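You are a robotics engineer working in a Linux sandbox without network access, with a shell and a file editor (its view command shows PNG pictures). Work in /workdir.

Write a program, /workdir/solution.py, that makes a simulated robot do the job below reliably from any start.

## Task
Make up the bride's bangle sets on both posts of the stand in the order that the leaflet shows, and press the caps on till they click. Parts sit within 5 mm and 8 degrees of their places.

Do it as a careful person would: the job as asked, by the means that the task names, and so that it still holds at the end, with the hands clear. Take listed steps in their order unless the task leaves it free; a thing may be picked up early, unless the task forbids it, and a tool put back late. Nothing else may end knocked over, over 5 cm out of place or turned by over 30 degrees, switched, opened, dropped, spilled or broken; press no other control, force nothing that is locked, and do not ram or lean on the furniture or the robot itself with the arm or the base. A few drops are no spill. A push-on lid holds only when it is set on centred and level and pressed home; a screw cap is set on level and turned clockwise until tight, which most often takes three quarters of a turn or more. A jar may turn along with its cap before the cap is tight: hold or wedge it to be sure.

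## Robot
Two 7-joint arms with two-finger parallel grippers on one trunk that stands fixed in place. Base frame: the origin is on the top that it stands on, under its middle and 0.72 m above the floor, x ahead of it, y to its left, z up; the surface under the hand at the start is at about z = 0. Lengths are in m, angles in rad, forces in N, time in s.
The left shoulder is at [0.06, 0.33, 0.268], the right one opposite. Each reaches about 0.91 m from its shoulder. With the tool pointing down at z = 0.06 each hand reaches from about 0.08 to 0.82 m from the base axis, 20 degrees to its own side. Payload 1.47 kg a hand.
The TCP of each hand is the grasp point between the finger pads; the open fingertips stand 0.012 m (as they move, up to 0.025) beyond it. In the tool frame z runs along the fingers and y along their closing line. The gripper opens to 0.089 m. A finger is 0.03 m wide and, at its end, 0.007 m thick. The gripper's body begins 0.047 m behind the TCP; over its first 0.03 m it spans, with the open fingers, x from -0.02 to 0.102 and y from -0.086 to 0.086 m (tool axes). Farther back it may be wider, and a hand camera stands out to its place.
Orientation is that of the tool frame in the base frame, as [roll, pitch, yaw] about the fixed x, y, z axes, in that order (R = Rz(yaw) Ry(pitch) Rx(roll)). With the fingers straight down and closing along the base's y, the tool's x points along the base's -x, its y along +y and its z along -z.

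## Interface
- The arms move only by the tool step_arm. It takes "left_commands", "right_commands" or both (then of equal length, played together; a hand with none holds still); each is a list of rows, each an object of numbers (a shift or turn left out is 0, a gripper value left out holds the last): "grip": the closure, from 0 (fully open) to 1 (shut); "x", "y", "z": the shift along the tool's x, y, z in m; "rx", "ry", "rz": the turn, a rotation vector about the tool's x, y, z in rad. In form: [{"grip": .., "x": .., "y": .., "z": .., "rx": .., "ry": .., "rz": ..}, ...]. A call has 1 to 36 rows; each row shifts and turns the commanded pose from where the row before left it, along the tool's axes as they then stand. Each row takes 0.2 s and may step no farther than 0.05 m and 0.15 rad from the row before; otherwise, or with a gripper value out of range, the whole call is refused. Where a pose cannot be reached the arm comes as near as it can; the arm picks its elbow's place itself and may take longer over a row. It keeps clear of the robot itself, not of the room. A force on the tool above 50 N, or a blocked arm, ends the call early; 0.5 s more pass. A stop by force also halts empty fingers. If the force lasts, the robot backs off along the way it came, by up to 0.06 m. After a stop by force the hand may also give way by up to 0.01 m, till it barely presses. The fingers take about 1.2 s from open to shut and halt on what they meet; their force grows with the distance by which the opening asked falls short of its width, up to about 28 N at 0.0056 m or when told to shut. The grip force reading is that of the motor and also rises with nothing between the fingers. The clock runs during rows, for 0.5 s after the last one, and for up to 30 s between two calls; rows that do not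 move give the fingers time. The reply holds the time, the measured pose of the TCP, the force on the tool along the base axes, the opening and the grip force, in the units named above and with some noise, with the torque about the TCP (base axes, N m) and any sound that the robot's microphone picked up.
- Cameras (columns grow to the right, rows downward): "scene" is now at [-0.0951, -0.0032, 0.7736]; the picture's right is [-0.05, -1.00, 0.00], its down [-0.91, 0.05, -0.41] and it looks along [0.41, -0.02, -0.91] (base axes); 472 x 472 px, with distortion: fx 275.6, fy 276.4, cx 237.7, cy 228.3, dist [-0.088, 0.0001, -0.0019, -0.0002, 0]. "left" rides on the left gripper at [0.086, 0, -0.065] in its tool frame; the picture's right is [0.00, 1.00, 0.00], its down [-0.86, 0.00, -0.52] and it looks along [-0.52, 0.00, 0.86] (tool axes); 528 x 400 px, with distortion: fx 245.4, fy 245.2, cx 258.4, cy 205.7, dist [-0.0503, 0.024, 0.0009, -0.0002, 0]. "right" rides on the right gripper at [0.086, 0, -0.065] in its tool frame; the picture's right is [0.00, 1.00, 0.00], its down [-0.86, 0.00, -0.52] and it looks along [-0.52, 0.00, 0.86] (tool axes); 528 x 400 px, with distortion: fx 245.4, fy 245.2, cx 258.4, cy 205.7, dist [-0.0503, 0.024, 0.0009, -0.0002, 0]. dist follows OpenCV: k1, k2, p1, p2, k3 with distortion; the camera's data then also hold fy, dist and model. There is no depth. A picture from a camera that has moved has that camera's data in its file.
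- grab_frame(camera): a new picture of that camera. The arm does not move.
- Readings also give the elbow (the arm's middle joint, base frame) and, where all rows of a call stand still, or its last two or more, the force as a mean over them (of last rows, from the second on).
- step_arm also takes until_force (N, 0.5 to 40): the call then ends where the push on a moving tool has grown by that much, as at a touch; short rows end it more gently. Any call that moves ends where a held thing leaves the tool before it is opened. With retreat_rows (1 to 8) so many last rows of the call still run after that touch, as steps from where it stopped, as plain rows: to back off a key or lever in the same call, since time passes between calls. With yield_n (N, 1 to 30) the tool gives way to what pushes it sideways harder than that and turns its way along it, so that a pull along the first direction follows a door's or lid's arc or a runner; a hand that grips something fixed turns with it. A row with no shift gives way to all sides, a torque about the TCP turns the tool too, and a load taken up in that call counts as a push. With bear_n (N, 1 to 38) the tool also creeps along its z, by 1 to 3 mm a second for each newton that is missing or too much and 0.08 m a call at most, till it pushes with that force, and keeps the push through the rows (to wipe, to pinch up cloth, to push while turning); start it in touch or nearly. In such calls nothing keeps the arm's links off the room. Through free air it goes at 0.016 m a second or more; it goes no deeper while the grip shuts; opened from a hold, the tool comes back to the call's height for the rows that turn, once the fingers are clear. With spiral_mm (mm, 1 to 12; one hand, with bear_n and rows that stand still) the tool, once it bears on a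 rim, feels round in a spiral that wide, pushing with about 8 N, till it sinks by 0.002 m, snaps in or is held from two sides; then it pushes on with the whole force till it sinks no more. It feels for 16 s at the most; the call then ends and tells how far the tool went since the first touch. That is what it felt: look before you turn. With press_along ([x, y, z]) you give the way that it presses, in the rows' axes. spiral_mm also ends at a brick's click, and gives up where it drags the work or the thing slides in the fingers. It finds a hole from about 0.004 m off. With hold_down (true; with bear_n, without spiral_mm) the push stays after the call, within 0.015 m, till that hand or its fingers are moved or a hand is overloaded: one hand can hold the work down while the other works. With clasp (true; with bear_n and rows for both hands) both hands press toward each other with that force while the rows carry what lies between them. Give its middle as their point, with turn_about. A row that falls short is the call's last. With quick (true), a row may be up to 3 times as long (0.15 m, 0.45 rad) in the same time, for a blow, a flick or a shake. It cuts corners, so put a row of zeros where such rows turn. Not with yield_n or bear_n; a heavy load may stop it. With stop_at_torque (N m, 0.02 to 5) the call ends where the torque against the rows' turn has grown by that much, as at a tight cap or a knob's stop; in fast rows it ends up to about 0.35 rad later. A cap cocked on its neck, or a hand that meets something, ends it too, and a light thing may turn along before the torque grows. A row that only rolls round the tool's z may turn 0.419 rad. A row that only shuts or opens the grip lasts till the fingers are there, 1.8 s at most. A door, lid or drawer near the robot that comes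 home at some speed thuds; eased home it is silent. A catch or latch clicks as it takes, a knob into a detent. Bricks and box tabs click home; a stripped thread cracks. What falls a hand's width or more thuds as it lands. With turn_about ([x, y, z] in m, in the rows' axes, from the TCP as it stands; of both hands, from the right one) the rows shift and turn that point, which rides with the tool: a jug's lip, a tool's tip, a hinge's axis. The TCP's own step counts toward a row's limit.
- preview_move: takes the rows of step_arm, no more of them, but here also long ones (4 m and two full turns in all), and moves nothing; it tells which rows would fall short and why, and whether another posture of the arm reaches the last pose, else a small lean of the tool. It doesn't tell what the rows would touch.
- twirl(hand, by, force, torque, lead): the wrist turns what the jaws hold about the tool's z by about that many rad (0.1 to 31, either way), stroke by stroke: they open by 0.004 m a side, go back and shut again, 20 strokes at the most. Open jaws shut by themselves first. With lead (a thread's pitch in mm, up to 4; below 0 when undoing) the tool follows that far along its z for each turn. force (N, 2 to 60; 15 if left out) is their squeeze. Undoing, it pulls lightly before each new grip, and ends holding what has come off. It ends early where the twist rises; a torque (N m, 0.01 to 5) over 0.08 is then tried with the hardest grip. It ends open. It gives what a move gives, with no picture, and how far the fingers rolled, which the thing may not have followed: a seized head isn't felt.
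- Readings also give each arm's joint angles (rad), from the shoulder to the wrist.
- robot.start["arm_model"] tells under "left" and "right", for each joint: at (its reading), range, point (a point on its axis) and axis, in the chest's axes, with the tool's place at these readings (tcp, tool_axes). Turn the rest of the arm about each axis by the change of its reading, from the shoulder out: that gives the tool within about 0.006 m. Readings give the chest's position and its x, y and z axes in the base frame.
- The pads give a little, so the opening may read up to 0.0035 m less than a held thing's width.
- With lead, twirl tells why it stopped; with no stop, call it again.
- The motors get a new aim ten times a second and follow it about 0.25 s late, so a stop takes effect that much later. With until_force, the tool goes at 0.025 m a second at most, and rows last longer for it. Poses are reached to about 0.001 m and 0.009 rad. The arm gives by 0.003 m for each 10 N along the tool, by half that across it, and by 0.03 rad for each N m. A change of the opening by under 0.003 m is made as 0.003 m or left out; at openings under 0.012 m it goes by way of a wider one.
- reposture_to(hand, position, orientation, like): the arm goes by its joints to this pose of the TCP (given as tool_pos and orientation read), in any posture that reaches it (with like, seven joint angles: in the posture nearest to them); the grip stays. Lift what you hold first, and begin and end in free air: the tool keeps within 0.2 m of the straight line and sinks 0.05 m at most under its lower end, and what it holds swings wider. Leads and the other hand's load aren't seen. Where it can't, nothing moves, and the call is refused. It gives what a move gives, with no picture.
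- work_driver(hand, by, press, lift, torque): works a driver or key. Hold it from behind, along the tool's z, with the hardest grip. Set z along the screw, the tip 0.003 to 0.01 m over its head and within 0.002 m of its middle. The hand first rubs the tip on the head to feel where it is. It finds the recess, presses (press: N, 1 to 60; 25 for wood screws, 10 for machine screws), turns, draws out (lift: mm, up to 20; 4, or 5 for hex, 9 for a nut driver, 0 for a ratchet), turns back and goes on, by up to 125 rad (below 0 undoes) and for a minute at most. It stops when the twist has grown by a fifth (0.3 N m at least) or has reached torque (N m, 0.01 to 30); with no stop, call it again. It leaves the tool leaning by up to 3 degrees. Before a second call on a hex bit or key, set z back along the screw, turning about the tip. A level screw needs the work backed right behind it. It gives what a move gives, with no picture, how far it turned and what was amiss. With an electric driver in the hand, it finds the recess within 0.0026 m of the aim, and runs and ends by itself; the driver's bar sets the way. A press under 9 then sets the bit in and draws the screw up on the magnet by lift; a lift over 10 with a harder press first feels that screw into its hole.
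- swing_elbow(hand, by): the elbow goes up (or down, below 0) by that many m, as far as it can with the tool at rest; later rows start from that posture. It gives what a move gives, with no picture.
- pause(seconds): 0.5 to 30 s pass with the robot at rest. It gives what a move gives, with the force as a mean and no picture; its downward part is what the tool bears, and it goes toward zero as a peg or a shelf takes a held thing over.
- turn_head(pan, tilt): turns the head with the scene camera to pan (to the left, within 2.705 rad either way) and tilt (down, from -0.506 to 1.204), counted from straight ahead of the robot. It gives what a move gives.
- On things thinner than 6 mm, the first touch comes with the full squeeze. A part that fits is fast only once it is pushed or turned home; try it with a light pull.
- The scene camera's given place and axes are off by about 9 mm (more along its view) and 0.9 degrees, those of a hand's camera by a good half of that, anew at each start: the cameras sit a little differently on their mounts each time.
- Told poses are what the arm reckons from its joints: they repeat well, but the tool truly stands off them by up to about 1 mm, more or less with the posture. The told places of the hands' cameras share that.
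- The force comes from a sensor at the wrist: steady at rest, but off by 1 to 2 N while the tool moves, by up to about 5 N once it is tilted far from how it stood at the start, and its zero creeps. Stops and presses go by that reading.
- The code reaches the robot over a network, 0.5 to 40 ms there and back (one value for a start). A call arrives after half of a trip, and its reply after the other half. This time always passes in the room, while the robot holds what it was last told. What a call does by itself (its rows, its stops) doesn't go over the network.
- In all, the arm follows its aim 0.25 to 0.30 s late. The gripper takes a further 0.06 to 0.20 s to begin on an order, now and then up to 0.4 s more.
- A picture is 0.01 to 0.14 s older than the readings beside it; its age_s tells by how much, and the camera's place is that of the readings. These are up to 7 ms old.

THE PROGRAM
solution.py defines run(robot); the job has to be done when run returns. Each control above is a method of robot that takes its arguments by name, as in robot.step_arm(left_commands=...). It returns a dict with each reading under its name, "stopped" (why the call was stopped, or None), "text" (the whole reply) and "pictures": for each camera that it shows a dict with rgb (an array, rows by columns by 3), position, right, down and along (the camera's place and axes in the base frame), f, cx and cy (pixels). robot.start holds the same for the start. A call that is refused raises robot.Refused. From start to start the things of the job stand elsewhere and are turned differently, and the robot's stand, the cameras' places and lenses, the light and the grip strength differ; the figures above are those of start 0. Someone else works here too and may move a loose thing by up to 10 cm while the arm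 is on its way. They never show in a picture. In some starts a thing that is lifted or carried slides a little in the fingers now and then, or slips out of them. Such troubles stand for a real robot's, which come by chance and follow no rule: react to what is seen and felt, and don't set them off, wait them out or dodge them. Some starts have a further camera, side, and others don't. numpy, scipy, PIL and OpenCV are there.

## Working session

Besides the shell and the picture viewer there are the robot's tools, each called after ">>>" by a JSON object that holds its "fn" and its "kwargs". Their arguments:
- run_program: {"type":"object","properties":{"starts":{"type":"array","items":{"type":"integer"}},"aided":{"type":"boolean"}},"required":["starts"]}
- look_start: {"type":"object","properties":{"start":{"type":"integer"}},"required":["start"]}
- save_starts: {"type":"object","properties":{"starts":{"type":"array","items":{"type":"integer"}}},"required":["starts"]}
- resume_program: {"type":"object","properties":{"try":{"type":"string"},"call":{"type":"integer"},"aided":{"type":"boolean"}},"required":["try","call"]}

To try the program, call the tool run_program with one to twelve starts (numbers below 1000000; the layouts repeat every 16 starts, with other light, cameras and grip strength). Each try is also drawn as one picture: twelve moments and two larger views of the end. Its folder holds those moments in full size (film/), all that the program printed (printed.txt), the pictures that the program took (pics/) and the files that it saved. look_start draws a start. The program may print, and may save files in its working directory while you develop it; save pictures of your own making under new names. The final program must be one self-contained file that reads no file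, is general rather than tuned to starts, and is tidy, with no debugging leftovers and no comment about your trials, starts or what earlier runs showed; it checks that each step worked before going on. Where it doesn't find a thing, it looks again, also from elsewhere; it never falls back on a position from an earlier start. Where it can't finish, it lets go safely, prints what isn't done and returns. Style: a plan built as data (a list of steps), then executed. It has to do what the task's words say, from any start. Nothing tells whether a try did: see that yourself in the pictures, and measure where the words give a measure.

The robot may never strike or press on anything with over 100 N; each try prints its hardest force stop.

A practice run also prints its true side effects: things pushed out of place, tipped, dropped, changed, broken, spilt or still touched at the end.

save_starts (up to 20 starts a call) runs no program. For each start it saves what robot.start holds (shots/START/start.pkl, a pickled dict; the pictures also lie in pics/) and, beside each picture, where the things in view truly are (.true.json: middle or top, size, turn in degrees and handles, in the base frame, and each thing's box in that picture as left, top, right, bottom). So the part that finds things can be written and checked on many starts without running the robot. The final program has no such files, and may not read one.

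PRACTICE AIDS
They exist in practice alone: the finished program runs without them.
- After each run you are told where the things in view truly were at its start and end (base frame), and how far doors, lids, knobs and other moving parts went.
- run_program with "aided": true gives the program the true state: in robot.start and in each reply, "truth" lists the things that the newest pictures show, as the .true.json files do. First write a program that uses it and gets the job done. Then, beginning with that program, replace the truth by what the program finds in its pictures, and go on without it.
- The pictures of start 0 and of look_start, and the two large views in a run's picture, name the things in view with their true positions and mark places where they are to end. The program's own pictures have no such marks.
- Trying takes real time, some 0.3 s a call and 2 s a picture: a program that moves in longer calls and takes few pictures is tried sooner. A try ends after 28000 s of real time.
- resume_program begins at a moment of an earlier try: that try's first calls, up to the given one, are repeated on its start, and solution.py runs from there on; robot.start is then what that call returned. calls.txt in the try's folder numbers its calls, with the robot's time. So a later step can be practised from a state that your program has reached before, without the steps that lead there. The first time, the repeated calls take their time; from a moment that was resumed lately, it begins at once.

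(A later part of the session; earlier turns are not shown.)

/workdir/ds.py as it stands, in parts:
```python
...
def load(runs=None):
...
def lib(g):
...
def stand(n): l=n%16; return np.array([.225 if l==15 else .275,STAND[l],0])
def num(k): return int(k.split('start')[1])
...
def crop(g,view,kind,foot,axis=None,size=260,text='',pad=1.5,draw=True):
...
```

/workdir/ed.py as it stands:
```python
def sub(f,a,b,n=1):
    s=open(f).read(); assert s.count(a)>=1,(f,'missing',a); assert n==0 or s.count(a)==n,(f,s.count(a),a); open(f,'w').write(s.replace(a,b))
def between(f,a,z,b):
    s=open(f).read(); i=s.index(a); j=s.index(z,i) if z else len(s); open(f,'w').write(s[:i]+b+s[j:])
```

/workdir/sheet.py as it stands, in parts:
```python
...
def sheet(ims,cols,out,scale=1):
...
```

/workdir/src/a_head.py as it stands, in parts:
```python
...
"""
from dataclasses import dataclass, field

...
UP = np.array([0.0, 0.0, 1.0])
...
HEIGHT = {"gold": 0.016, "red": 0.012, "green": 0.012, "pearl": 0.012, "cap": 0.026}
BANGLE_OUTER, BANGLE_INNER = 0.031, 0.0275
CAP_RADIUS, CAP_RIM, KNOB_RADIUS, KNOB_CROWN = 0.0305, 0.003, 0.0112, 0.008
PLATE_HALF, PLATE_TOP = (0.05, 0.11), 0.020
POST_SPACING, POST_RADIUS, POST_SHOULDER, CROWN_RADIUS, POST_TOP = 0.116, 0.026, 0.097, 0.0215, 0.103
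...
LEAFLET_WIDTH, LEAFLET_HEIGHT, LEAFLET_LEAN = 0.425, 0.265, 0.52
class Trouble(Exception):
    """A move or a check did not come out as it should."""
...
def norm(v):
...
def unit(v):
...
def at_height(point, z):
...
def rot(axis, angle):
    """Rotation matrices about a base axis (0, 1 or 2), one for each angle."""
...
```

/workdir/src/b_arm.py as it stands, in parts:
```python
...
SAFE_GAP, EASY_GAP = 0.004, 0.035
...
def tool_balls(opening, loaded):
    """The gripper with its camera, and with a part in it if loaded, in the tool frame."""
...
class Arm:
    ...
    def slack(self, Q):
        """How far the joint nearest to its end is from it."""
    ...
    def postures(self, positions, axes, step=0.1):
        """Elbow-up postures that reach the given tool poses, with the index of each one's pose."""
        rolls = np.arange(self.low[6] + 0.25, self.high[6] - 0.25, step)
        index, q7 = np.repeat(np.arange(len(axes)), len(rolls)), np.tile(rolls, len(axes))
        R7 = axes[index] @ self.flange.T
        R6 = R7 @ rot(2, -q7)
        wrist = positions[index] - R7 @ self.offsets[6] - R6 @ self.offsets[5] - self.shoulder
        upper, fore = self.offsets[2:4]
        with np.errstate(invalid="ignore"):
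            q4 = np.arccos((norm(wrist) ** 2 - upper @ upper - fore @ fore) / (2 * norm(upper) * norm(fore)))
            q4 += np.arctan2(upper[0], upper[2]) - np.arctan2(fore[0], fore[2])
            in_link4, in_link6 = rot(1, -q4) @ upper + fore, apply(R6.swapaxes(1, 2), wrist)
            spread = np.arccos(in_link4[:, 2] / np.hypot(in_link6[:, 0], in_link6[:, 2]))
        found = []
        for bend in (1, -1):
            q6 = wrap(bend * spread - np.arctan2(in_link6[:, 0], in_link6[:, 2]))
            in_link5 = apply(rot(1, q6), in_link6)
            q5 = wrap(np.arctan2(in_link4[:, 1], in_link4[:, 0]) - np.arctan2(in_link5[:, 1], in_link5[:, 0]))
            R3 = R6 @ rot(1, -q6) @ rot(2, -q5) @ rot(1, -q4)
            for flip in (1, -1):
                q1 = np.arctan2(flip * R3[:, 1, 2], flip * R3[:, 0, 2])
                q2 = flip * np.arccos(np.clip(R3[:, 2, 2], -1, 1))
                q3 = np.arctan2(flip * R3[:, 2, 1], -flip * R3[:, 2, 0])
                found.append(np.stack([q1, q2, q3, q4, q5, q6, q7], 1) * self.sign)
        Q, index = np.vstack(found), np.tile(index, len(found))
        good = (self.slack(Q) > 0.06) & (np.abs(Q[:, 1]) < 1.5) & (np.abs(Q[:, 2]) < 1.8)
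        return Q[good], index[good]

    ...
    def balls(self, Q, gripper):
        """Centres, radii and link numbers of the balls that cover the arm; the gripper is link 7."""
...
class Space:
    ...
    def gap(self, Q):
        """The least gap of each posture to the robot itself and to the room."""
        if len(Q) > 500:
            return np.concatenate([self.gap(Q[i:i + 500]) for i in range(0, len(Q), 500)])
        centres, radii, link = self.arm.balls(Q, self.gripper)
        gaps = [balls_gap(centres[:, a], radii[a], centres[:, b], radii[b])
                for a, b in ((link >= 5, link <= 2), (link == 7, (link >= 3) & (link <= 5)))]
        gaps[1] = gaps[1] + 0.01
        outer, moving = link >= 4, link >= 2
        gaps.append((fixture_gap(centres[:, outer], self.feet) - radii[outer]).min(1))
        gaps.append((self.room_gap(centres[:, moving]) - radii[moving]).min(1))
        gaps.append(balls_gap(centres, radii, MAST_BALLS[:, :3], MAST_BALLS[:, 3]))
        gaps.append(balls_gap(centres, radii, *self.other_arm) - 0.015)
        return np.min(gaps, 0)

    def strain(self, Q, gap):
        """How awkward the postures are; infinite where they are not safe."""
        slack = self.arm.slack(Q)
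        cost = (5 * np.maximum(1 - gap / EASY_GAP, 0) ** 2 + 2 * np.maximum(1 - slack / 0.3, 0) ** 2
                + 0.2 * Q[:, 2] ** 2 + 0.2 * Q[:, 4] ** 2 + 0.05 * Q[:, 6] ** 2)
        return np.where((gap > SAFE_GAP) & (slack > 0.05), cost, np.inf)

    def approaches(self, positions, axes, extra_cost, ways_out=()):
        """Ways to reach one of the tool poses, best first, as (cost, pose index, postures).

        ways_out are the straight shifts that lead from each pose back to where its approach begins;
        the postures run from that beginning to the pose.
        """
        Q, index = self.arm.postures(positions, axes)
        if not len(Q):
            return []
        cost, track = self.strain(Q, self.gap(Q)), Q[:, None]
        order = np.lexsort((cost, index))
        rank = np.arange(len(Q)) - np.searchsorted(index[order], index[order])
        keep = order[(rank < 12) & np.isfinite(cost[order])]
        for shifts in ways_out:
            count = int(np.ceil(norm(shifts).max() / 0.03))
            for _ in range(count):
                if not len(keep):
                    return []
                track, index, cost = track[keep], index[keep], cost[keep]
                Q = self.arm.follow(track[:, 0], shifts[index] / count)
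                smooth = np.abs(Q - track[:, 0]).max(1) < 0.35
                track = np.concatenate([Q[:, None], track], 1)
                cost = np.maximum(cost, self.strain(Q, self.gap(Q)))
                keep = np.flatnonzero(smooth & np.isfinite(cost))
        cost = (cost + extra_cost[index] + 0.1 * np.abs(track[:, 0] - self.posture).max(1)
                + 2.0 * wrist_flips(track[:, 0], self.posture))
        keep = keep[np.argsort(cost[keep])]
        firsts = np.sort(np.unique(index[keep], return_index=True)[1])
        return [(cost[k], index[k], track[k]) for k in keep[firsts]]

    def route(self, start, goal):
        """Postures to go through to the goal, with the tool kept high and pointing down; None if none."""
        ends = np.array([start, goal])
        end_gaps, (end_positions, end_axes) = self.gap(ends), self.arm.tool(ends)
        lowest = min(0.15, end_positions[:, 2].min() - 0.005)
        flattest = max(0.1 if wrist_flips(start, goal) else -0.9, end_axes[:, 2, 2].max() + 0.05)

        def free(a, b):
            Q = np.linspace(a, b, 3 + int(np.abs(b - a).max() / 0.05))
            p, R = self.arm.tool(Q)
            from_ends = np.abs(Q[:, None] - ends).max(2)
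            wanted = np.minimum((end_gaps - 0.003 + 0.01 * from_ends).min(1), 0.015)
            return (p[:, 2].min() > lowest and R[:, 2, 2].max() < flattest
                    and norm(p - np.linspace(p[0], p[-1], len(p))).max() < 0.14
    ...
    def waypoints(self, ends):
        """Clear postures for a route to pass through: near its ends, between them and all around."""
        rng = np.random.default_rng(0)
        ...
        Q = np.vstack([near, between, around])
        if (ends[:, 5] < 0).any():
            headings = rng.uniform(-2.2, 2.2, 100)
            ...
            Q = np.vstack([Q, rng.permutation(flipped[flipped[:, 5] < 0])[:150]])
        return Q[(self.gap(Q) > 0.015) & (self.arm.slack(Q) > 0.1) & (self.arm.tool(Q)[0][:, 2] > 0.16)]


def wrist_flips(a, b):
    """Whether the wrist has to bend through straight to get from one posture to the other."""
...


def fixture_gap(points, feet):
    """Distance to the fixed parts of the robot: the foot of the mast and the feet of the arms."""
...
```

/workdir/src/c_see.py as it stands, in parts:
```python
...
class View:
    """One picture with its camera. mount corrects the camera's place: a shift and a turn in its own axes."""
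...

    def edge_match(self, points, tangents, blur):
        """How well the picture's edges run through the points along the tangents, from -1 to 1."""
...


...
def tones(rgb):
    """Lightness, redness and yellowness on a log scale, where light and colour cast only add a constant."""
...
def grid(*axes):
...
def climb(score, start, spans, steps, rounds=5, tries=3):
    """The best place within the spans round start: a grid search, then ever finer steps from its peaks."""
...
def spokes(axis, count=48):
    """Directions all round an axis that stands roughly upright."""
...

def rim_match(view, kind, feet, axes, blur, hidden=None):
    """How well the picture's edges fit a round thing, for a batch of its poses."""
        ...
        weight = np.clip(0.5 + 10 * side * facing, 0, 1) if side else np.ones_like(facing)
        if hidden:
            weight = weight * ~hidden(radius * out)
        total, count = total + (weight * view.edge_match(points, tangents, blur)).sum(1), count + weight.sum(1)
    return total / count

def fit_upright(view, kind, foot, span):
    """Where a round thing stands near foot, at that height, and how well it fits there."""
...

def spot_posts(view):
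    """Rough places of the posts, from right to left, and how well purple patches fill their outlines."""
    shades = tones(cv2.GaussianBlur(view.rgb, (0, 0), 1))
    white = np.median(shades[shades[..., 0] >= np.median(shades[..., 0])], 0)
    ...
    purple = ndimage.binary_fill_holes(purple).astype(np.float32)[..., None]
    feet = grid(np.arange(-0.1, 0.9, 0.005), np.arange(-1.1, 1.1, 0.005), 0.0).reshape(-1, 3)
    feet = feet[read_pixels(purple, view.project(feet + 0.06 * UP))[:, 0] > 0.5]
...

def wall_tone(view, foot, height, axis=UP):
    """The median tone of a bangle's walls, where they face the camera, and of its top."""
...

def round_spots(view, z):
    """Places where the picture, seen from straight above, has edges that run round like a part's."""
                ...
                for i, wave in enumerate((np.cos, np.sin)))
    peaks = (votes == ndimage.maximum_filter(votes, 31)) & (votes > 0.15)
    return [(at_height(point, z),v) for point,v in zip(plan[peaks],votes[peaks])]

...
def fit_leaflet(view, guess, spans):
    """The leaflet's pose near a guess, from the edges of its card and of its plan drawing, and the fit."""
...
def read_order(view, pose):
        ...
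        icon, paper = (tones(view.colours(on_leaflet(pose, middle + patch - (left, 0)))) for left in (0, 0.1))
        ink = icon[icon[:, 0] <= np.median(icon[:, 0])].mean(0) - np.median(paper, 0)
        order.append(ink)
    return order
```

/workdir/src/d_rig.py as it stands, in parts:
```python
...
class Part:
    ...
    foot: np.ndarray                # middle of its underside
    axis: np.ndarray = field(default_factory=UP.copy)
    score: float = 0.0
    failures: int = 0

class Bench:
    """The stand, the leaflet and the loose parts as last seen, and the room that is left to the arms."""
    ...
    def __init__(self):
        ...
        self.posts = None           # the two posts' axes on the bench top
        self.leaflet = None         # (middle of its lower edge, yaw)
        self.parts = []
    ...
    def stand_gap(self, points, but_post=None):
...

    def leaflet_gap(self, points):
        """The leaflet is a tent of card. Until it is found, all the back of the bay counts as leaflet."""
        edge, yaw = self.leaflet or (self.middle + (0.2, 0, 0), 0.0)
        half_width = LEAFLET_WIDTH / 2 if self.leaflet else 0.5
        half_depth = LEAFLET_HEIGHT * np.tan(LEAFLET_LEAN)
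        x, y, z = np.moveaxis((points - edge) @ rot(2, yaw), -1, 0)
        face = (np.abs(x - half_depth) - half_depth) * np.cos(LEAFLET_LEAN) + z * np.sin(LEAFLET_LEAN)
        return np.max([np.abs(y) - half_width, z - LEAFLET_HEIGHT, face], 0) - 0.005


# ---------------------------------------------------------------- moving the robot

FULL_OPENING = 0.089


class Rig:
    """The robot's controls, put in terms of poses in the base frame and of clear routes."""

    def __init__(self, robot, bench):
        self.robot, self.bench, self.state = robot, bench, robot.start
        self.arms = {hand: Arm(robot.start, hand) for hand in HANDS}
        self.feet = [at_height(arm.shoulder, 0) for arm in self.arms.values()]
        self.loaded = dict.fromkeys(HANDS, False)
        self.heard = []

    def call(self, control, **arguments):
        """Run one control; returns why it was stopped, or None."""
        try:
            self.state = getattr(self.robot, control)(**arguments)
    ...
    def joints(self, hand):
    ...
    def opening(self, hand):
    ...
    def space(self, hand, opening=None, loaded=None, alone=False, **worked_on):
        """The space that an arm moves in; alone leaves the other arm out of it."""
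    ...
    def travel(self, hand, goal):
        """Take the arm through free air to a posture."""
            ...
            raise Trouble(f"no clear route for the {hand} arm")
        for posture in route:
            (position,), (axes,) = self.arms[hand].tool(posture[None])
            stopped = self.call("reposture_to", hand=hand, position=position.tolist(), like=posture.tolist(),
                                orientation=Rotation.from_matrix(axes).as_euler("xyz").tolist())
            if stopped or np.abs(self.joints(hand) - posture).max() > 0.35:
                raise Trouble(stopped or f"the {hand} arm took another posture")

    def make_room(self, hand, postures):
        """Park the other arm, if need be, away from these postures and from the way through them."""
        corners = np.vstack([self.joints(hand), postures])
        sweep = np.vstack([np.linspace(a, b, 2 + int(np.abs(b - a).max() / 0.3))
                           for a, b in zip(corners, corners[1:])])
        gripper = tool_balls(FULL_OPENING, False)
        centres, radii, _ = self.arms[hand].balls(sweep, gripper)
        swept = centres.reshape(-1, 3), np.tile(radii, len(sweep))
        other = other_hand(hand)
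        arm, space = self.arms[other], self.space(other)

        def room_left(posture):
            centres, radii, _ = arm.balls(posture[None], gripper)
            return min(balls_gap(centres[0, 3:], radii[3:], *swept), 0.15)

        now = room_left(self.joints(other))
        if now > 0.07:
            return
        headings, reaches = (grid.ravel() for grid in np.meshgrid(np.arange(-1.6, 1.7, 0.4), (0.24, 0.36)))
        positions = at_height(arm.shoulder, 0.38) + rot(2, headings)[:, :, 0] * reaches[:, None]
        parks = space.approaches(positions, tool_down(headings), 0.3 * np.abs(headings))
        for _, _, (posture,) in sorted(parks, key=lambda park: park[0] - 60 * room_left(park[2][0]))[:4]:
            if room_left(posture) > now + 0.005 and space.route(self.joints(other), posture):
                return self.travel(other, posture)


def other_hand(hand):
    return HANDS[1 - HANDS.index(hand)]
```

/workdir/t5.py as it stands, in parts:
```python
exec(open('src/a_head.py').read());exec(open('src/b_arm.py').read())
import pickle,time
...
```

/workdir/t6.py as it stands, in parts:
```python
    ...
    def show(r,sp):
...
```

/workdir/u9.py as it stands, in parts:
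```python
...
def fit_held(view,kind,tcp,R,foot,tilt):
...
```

View /workdir/v/s.jpg

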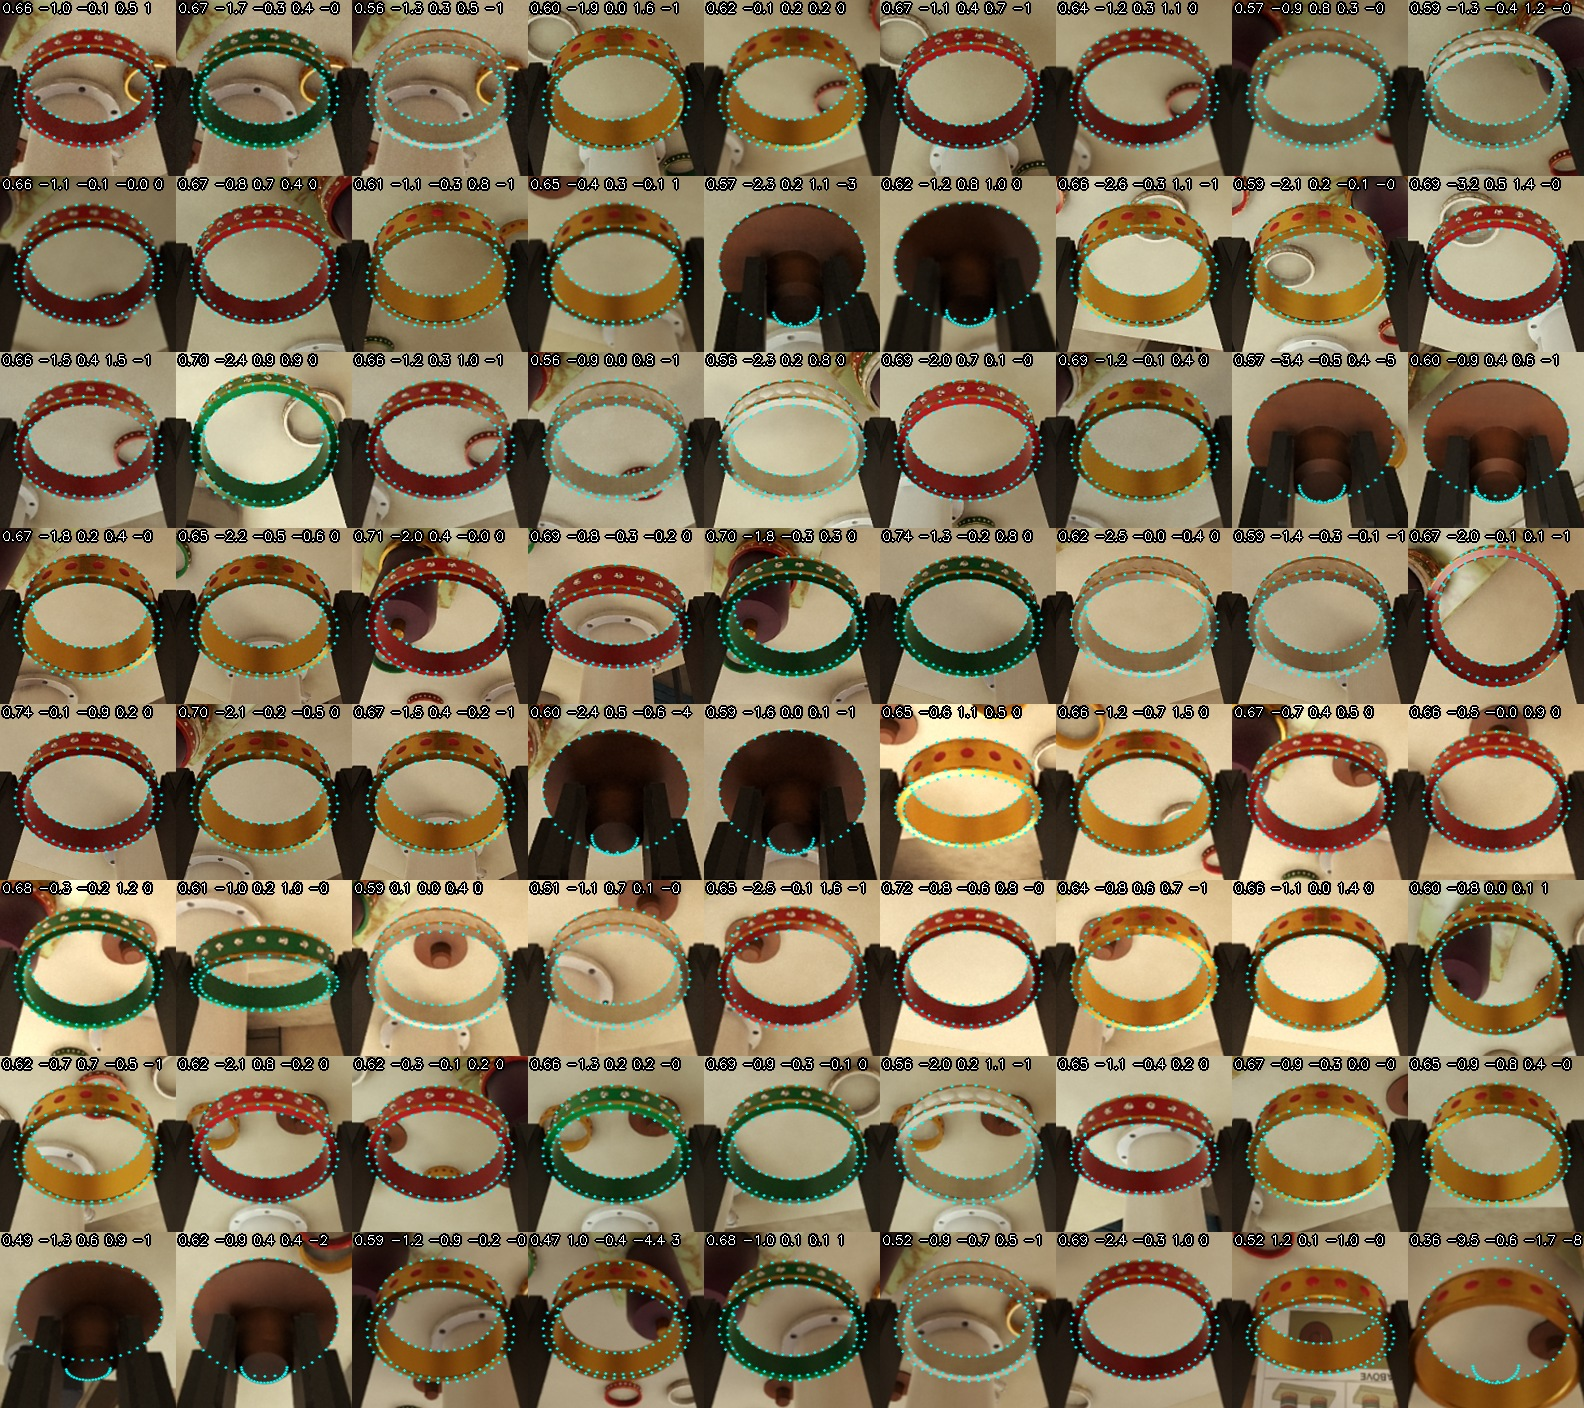

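```bash
cd /workdir && python3 - <<'E'
from ed import *
f='src/b_arm.py'
sub(f,'''        good = (self.slack(Q) > 0.06) & (np.abs(Q[:, 1]) < 1.5) & (np.abs(Q[:, 2]) < 1.8)
''','''        good = ((self.slack(Q) > 0.06) & (np.abs(Q[:, [1, 2, 4]]) < (1.5, 1.8, 2.2)).all(1)
                & (Q[:, 3] > 0.7) & (Q[:, 5] > 0.03))
''')
sub(f,'"""Elbow-up postures that reach the given tool poses, with the index of each one\'s pose."""','"""Postures with the elbow up and the wrist bent down that reach the poses, and each one\'s pose index."""')
sub(f,'''        cost = (cost + extra_cost[index] + 0.1 * np.abs(track[:, 0] - self.posture).max(1)
                + 2.0 * wrist_flips(track[:, 0], self.posture))
''','''        cost = cost + extra_cost[index] + 0.1 * np.abs(track[:, 0] - self.posture).max(1)
''')
sub(f,'max(0.1 if wrist_flips(start, goal) else -0.9, end_axes','max(-0.9, end_axes')
sub(f,'min(0.15, end_positions','min(0.16, end_positions')
between(f,'        if (ends[:, 5] < 0).any():','        return Q[(self.gap(Q)','')
sub(f,'[0][:, 2] > 0.16)]','[0][:, 2] > 0.17)]')
between(f,'def wrist_flips','def fixture_gap','')
sub(f,'''        outer, moving = link >= 4, link >= 2
''','''        outer, moving, bulky = link >= 4, link >= 2, radii > 0.02
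        gaps.append((centres[:, bulky, 2] - radii[bulky]).min(1))
''')
sub(f,'''0.2 * Q[:, 4] ** 2 + 0.05 * Q[:, 6] ** 2)''','''0.2 * Q[:, 4] ** 2 + 0.05 * Q[:, 6] ** 2 + 3 * np.maximum(1.1 - Q[:, 3], 0))''')
sub(f,'(gap > SAFE_GAP) & (slack > 0.05)','(gap > SAFE_GAP) & (slack > 0.05) & (Q[:, 3] > 0.7)')

f='src/c_see.py'
between(f,'def wall_tone','def round_spots','''def fit_held(view, kind, tool, hold):
    """How a part sits in the fingers, near where it sat, and how well it fits there."""
    def score(holds, coarse):
        return rim_match(view, kind, *held_pose(tool, holds), 1.5 if coarse else 0.8)

    return climb(score, hold, (0.012, 0, 0.007, 0.3), (0.001, 0.001, 0.001, 0.05), rounds=7, tries=5)


def held_pose(tool, hold):
    """Foot and axis of a held part; a hold is its foot in the tool frame and the lean that sets it level."""
    position, axes = tool
    return position + hold[..., :3] @ axes.T, -(axes @ rot(1, -hold[..., 3]))[..., 2]


def name_colour(shades, plain):
    """The kind of bangle that has these tones; plain is the most colour that pearl may show."""
    colours = shades[:, 1:]
    red, yellow = np.median(colours[norm(colours) >= np.quantile(norm(colours), 0.6)], 0)
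    if red < -0.04:
        return "green"
    if np.hypot(red, yellow) < plain:
        return "pearl"
    return "gold" if yellow > 0.6 * red else "red"


def bangle_colour(view, foot, axis, white):
    """The kind of a bangle, by its top and by the walls that face the camera."""
    out = spokes(axis)
    facing = (out @ (view.eye - foot) > BANGLE_OUTER)[:, None]
    walls = np.where(facing, BANGLE_OUTER, BANGLE_INNER) * out + 0.007 * axis
    top = (BANGLE_OUTER + BANGLE_INNER) / 2 * out + 0.012 * axis
    return name_colour(tones(view.colours(foot + np.vstack([walls, top[::2]]))) - white, 0.38)


def circle_tone(view, middle, radius):
    return np.median(tones(view.colours(middle + radius * spokes(UP))), 0)


def identify(view, spot):
    """The part that lies at a round spot, or None."""
    ground = circle_tone(view, spot, 0.046)
    light, red, _ = circle_tone(view, spot + CAP_RIM * UP, 0.013) - ground
    kind = "cap" if light < -0.5 and red > 0.27 else "pearl"
    foot, match = fit_upright(view, kind, spot, 0.007)
    if kind != "cap":
        kind = bangle_colour(view, foot, UP, ground)
        foot, match = fit_upright(view, kind, spot, 0.007)
    return Part(kind, foot, norm(view.eye - foot)) if match > 0.42 else None


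''')
sub(f,'''(votes > 0.15)
    return [(at_height(point, z),v) for point,v in zip(plan[peaks],votes[peaks])]''','''(votes > 0.25)
    return plan[peaks] - 0.008 * UP''')
sub(f,'def rim_match(view, kind, feet, axes, blur, hidden=None):','def rim_match(view, kind, feet, axes, blur):')
sub(f,'''        if hidden:
            weight = weight * ~hidden(radius * out)
''','')
sub(f,'''        ink = icon[icon[:, 0] <= np.median(icon[:, 0])].mean(0) - np.median(paper, 0)
        order.append(ink)
''','''        order.append(name_colour(icon - np.median(paper, 0), 0.2))
''')
between(f,'    shades = tones(cv2.GaussianBlur(view.rgb, (0, 0), 1))','    feet = grid(np.arange(-0.1','''    purple = is_purple(tones(cv2.GaussianBlur(view.rgb, (0, 0), 1)) - view.white())
    purple = ndimage.binary_fill_holes(purple).astype(np.float32)[..., None]
''')
sub(f,'def spot_posts(','''def is_purple(shades):
    light, red, yellow = np.moveaxis(shades, -1, 0)
    return (light < -0.55) & (red - 1.5 * yellow > 0.3) & (yellow < 0.1) & (red > 0.15) & (red < 0.9)


def stack_height(view, foot):
    """How high the bangles reach on a post: the level below which its near side is no longer purple."""
    out = spokes(UP)
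    out = out[out[:, :2] @ unit((view.eye - foot)[:2]) > 0.7]
    levels = np.arange(POST_SHOULDER, PLATE_TOP - 0.005, -0.001)
    crown = circle_tone(view, at_height(foot, POST_TOP), 0.017)
    shades = tones(view.colours(foot + POST_RADIUS * out + levels[:, None, None] * UP)) - crown
    bare = (shades[..., 1] < 0.25) & (shades[..., 2] < 0.3) & (shades[..., 0] < 1.0)
    return levels[np.cumsum(bare.mean(1) - 0.6).argmax()]


def spot_posts(''')
sub(f,'''    def edge_match(''','''    def white(self):
        """The tone of the brighter half of the picture, which is mostly bench top."""
        shades = tones(self.rgb[::4, ::4])
        return np.median(shades[shades[..., 0] >= np.median(shades[..., 0])], 0)

    def edge_match(''')

f='src/d_rig.py'
between(f,'    axis: np.ndarray = field','    failures: int','    seen_from: float                # how far away the camera was\n')
sub('src/a_head.py','import dataclass, field','import dataclass')
between(f,'    def leaflet_gap','# -----','''    def leaflet_gap(self, points):
        """The leaflet is a card on a prop. Until it is found, all the back of the bay counts as leaflet."""
        found = self.leaflet is not None
        pose = self.leaflet if found else self.middle + (0.19, 0, 0)
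        x, y, z = np.moveaxis((points - at_height(pose, 0)) @ rot(2, pose[2]), -1, 0)
        return np.max([np.abs(y) - (LEAFLET_WIDTH / 2 if found else 0.5), z - LEAFLET_HEIGHT,
                       z * np.sin(LEAFLET_LEAN) - x * np.cos(LEAFLET_LEAN)], 0) - 0.005

    def cells(self, pitch):
        """Points all over the bay's bench top."""
        x, y, _ = self.middle
        return grid(np.arange(-0.04, x + self.BEHIND - 0.02, pitch),
                    np.arange(y - self.TO_THE_RIGHT + 0.02, y + self.TO_THE_LEFT + 0.06, pitch), 0.0).reshape(-1, 3)

    def note(self, seen, overlooked):
        """Take in the parts that a picture shows; forget those that it would show, had they stayed."""
        for part in seen:
            known = min(self.parts, key=lambda other: norm(other.foot - part.foot), default=None)
            if known is None or norm(known.foot - part.foot) > 0.03:
                self.parts.append(part)
                continue
            if part.seen_from < known.seen_from + 0.03 or norm(known.foot - part.foot) > 0.006:
                known.kind, known.foot, known.seen_from = part.kind, part.foot, part.seen_from
            overlooked = [other for other in overlooked if other is not known]
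        self.parts = [part for part in self.parts if part not in overlooked]


''')
sub(f,'# (middle of its lower edge, yaw)','# (x, y, yaw) of the middle of its lower edge')
between(f,'        for posture in route:','    def make_room','''        for posture in route:
            self.reposture(hand, posture)

    def reposture(self, hand, posture, splits=2):
        """Go straight by the joints; a way that the robot refuses is tried again in halves."""
        frames = self.arms[hand].frames(posture[None])
        (position,), (axes,) = frames[-1]
        try:
            stopped = self.call("reposture_to", hand=hand, position=position.tolist(), like=posture.tolist(),
                                orientation=Rotation.from_matrix(axes).as_euler("xyz").tolist())
        except Trouble:
            if not splits:
                raise
            self.reposture(hand, (self.joints(hand) + posture) / 2, splits - 1)
            return self.reposture(hand, posture, splits - 1)
        reached = self.arms[hand].frames(self.joints(hand)[None])
        if stopped or max(norm(a[0] - b[0])[0] for a, b in zip(frames, reached)) > 0.04:
            raise Trouble(stopped or f"the {hand} arm took another posture")

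    def reach(self, hand, track):
        """Go to where a track of postures begins, with the other arm out of its way."""
        self.make_room(hand, track)
        self.travel(hand, track[0])

    def best_way(self, hands, positions, axes, extra_cost=0.0):
        """The easiest (hand, pose index, postures) to one of the tool poses; None if all are out of reach."""
        extra_cost = extra_cost + np.zeros(len(axes))
        ways = [(cost, hand, index, track) for hand in hands
                for cost, index, track in self.space(hand, alone=True).approaches(positions, axes, extra_cost)[:1]]
        return min(ways, key=lambda way: way[0])[1:] if ways else None

''')
sub(f,'''def other_hand(hand):''','''    def look(self, camera):
        picture = self.robot.grab_frame(camera=camera)["pictures"][camera]
        return View(picture, self.mounts.get(camera, np.zeros(6)))

    def unblocked(self, eye, points):
        """Whether parts at the points can be seen from the eye: steeply enough and past all that stands fixed."""
        shares = np.linspace(0, 0.7, 15)[:, None]
        rays = points + shares[..., None] * (eye - points)
        gaps = np.min([self.bench.stand_gap(rays), self.bench.leaflet_gap(rays), fixture_gap(rays, self.feet)], 0)
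        steep = norm((eye - points)[:, :2]) < min(1.15 * eye[2], 0.37)
        return steep & (gaps > 0.02 * (1 - shares)).all(0)

    def in_sight(self, view, points):
        """Whether parts at the points show whole in a picture just taken."""
        clear = self.unblocked(view.eye, points) & view.frames(points[:, None] + 0.04 * spokes(UP, 8)).all(1)
        rays, lengths = unit(points - view.eye), norm(points - view.eye)[:, None]
        for hand, arm in self.arms.items():
            (centres,), radii, _ = arm.balls(self.joints(hand)[None], tool_balls(self.opening(hand), False))
            along = rays @ (centres - view.eye).T
            aside = np.sqrt(np.maximum(norm(centres - view.eye) ** 2 - along ** 2, 0))
            clear &= ((along < 0.04) | (aside > radii + 0.025 * along / lengths)).all(1)
        return clear


def other_hand(hand):''')
sub(f,'''                return self.travel(other, posture)


    def look''','''                return self.travel(other, posture)

    def look''')
sub(f,'''        self.heard = []
''','''        self.mounts = {}            # of the hand cameras that are calibrated
        self.heard = []
''')
E
cat > u10.py <<'E'
from ds import *
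lib(globals());import time,types
D=load(); M=pickle.load(open('mounts.pkl','rb'));ims=[]
KN={'kara bangle':'gold','lac bangle':'lac','pearl bangle':'pearl','post cap':'cap'}
import collections;C=collections.Counter();E=[]
for k,v in D.items():
    n=num(k);b=Bench();b.middle=stand(n);b.posts=M[k,'right'][1];b.leaflet=fit_leaflet(View(v[0]['pic']),b.middle+(.25,0,0),(.09,.16,.21))[0]
    rig=Rig(types.SimpleNamespace(start=pickle.load(open(f'shots/{n}/start.pkl','rb'))),b);H=[];col=[];lac={}
    for s in v:
        h=s['hand']
        if (k,h) not in M: continue
        V=View(s['pic'],M[k,h][0]);rig.state=s['state']
        if s['tag']=='after' and s['kind']!='cap':
            f,m=fit_upright(V,'post',b.posts[s['post']],.008);H.append('%.0f(%.2f)'%(1e3*(stack_height(V,f)-min(s['level']+HEIGHT[s['kind']],.097)),m))
        if s['tag']=='post' and s['kind']!='cap':
            R=rig.pose(h)[1];a=R.T@-UP;x,m=fit_held(V,s['kind'],rig.pose(h),np.append(s['held'],-np.arctan2(a[0],a[2])));col.append(s['kind']+':'+bangle_colour(V,*held_pose(rig.pose(h),x),V.white()))
        if s['tag'] not in('calib','survey','hover','after'): continue
        sp=round_spots(V,0);sp=sp[rig.in_sight(V,sp)];P=[p for p in (identify(V,x) for x in sp) if p]
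        T=[(KN[t['name']],at_height(t['centre'],0)) for t in s['truth'] if t['name'] in KN and t['foot_top_z'][0]<.003]
        A=T+[(KN[t['name']],at_height(t['centre'],0)) for s2 in v for t in s2['truth'] if t['name'] in KN and t['foot_top_z'][0]<.003]
        for p in P:
            t=min(A,key=lambda t:norm(t[1]-p.foot));ok=norm(t[1]-p.foot)<.01 and t[0]==(p.kind if p.kind not in('red','green') else 'lac')
            C[p.kind,bool(ok)]+=1
            if ok: E.append(norm(t[1]-p.foot)*1e3);lac.setdefault(tuple(t[1]),set()).add(p.kind)
            else: ims.append(crop(globals(),V,p.kind,p.foot,size=150,text='wrong '+p.kind,pad=2,draw=False))
        for kind,f in T:
            if rig.in_sight(V,f[None])[0] and all(norm(p.foot-f)>.01 for p in P): C['miss',kind]+=1;ims.append(crop(globals(),V,'red',f,size=150,text='miss %d'%np.degrees(np.arccos(unit(V.eye-f)[2])),pad=2,draw=False))
    print(k,*H);print('   ',*col,[x for x in lac.values() if len(x)>1])
print(C,np.percentile(E,(50,90,100)));sheet(ims[:60],10,'v/s.jpg')
E
time python3 u10.py
```

```text
005_start15 -1(0.61) -0(0.59) -1(0.60)
    red:red red:green pearl:pearl []
005_start2 4(0.62) 2(0.62) 1(0.62) -0(0.63) 4(0.54) -4(0.58) 1(0.57) -0(0.59) 4(0.63) 4(0.59)
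    gold:gold gold:gold red:red red:red pearl:pearl pearl:pearl red:red red:red gold:gold gold:gold []
007_start18 4(0.62) 2(0.59) 3(0.61) 1(0.59) 7(0.62) -0(0.57) 1(0.58) 1(0.60) 3(0.61) 0(0.62)
    gold:gold gold:gold red:red red:red red:green red:red pearl:pearl pearl:pearl red:red gold:gold []
007_start23 4(0.62) 6(0.63) 37(0.61) -0(0.61) 2(0.55) 4(0.61) -8(0.60) 3(0.62) -34(0.61) 2(0.61) 0(0.67) 0(0.65)
    gold:gold gold:gold red:red red:red red:green red:green pearl:pearl pearl:pearl red:red red:red gold:gold gold:gold []
007_start25 -0(0.57) 7(0.63) -0(0.59) 3(0.62) 4(0.61) 1(0.47) 1(0.61) -1(0.60) 2(0.60) -1(0.64) 0(0.63) 0(0.67)
    gold:gold gold:gold red:red red:red red:green red:green pearl:pearl pearl:pearl red:red red:red gold:gold gold:gold []
007_start30 9(0.62) 4(0.64) -0(0.61) 37(0.56) 2(0.60) 37(0.46) -2(0.59) 25(0.28) 1(0.63) -72(0.19)
    gold:gold gold:gold red:red red:red red:green red:green pearl:pearl red:red gold:gold gold:gold []
007_start31 9(0.60) 7(0.56) 2(0.60) 5(0.60) -0(0.61) 4(0.57)
    gold:gold red:gold red:green pearl:pearl red:red gold:gold []
Counter({('gold', True): 136, ('cap', True): 115, ('red', True): 113, ('pearl', True): 85, ('green', True): 58, ('miss', 'gold'): 8, ('miss', 'lac'): 5, ('miss', 'pearl'): 2, ('pearl', False): 1, ('miss', 'cap'): 1}) [1.12 2.16 4.29]
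real	1m8.909s
user	1m5.057s
sys	0m4.087s
```

View /workdir/v/s.jpg

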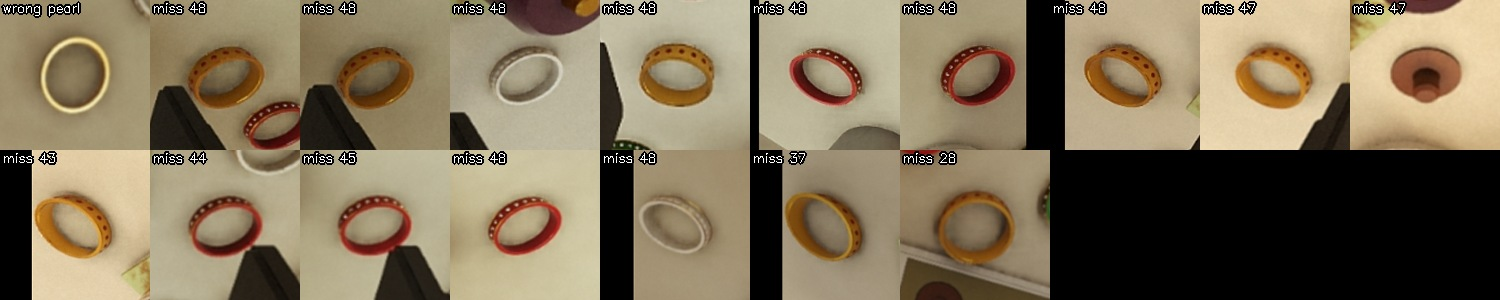

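```bash
cd /workdir && cat > u11.py <<'E'
from ds import *
lib(globals())
D=load(); M=pickle.load(open('mounts.pkl','rb'));ims=[]
for k,I in(('007_start23',(2,6,8,10)),('007_start30',(0,3,5,7,9)),('007_start25',(5,)),('007_start18',(4,)),('005_start2',(5,))):
    A=[s for s in D[k] if s['tag']=='after' and s['kind']!='cap']
    for i in I:
        s=A[i];V=View(s['pic'],M[k,s['hand']][0]);f,m=fit_upright(V,'post',M[k,'right'][1][s['post']],.008)
        ims.append(crop(globals(),V,s['kind'],at_height(f,s['level']),size=330,text=k[-2:]+' %d'%i,pad=2.2))
sheet(ims,4,'v/s.jpg')
E
python3 u11.py
```

```text
(no output)
```

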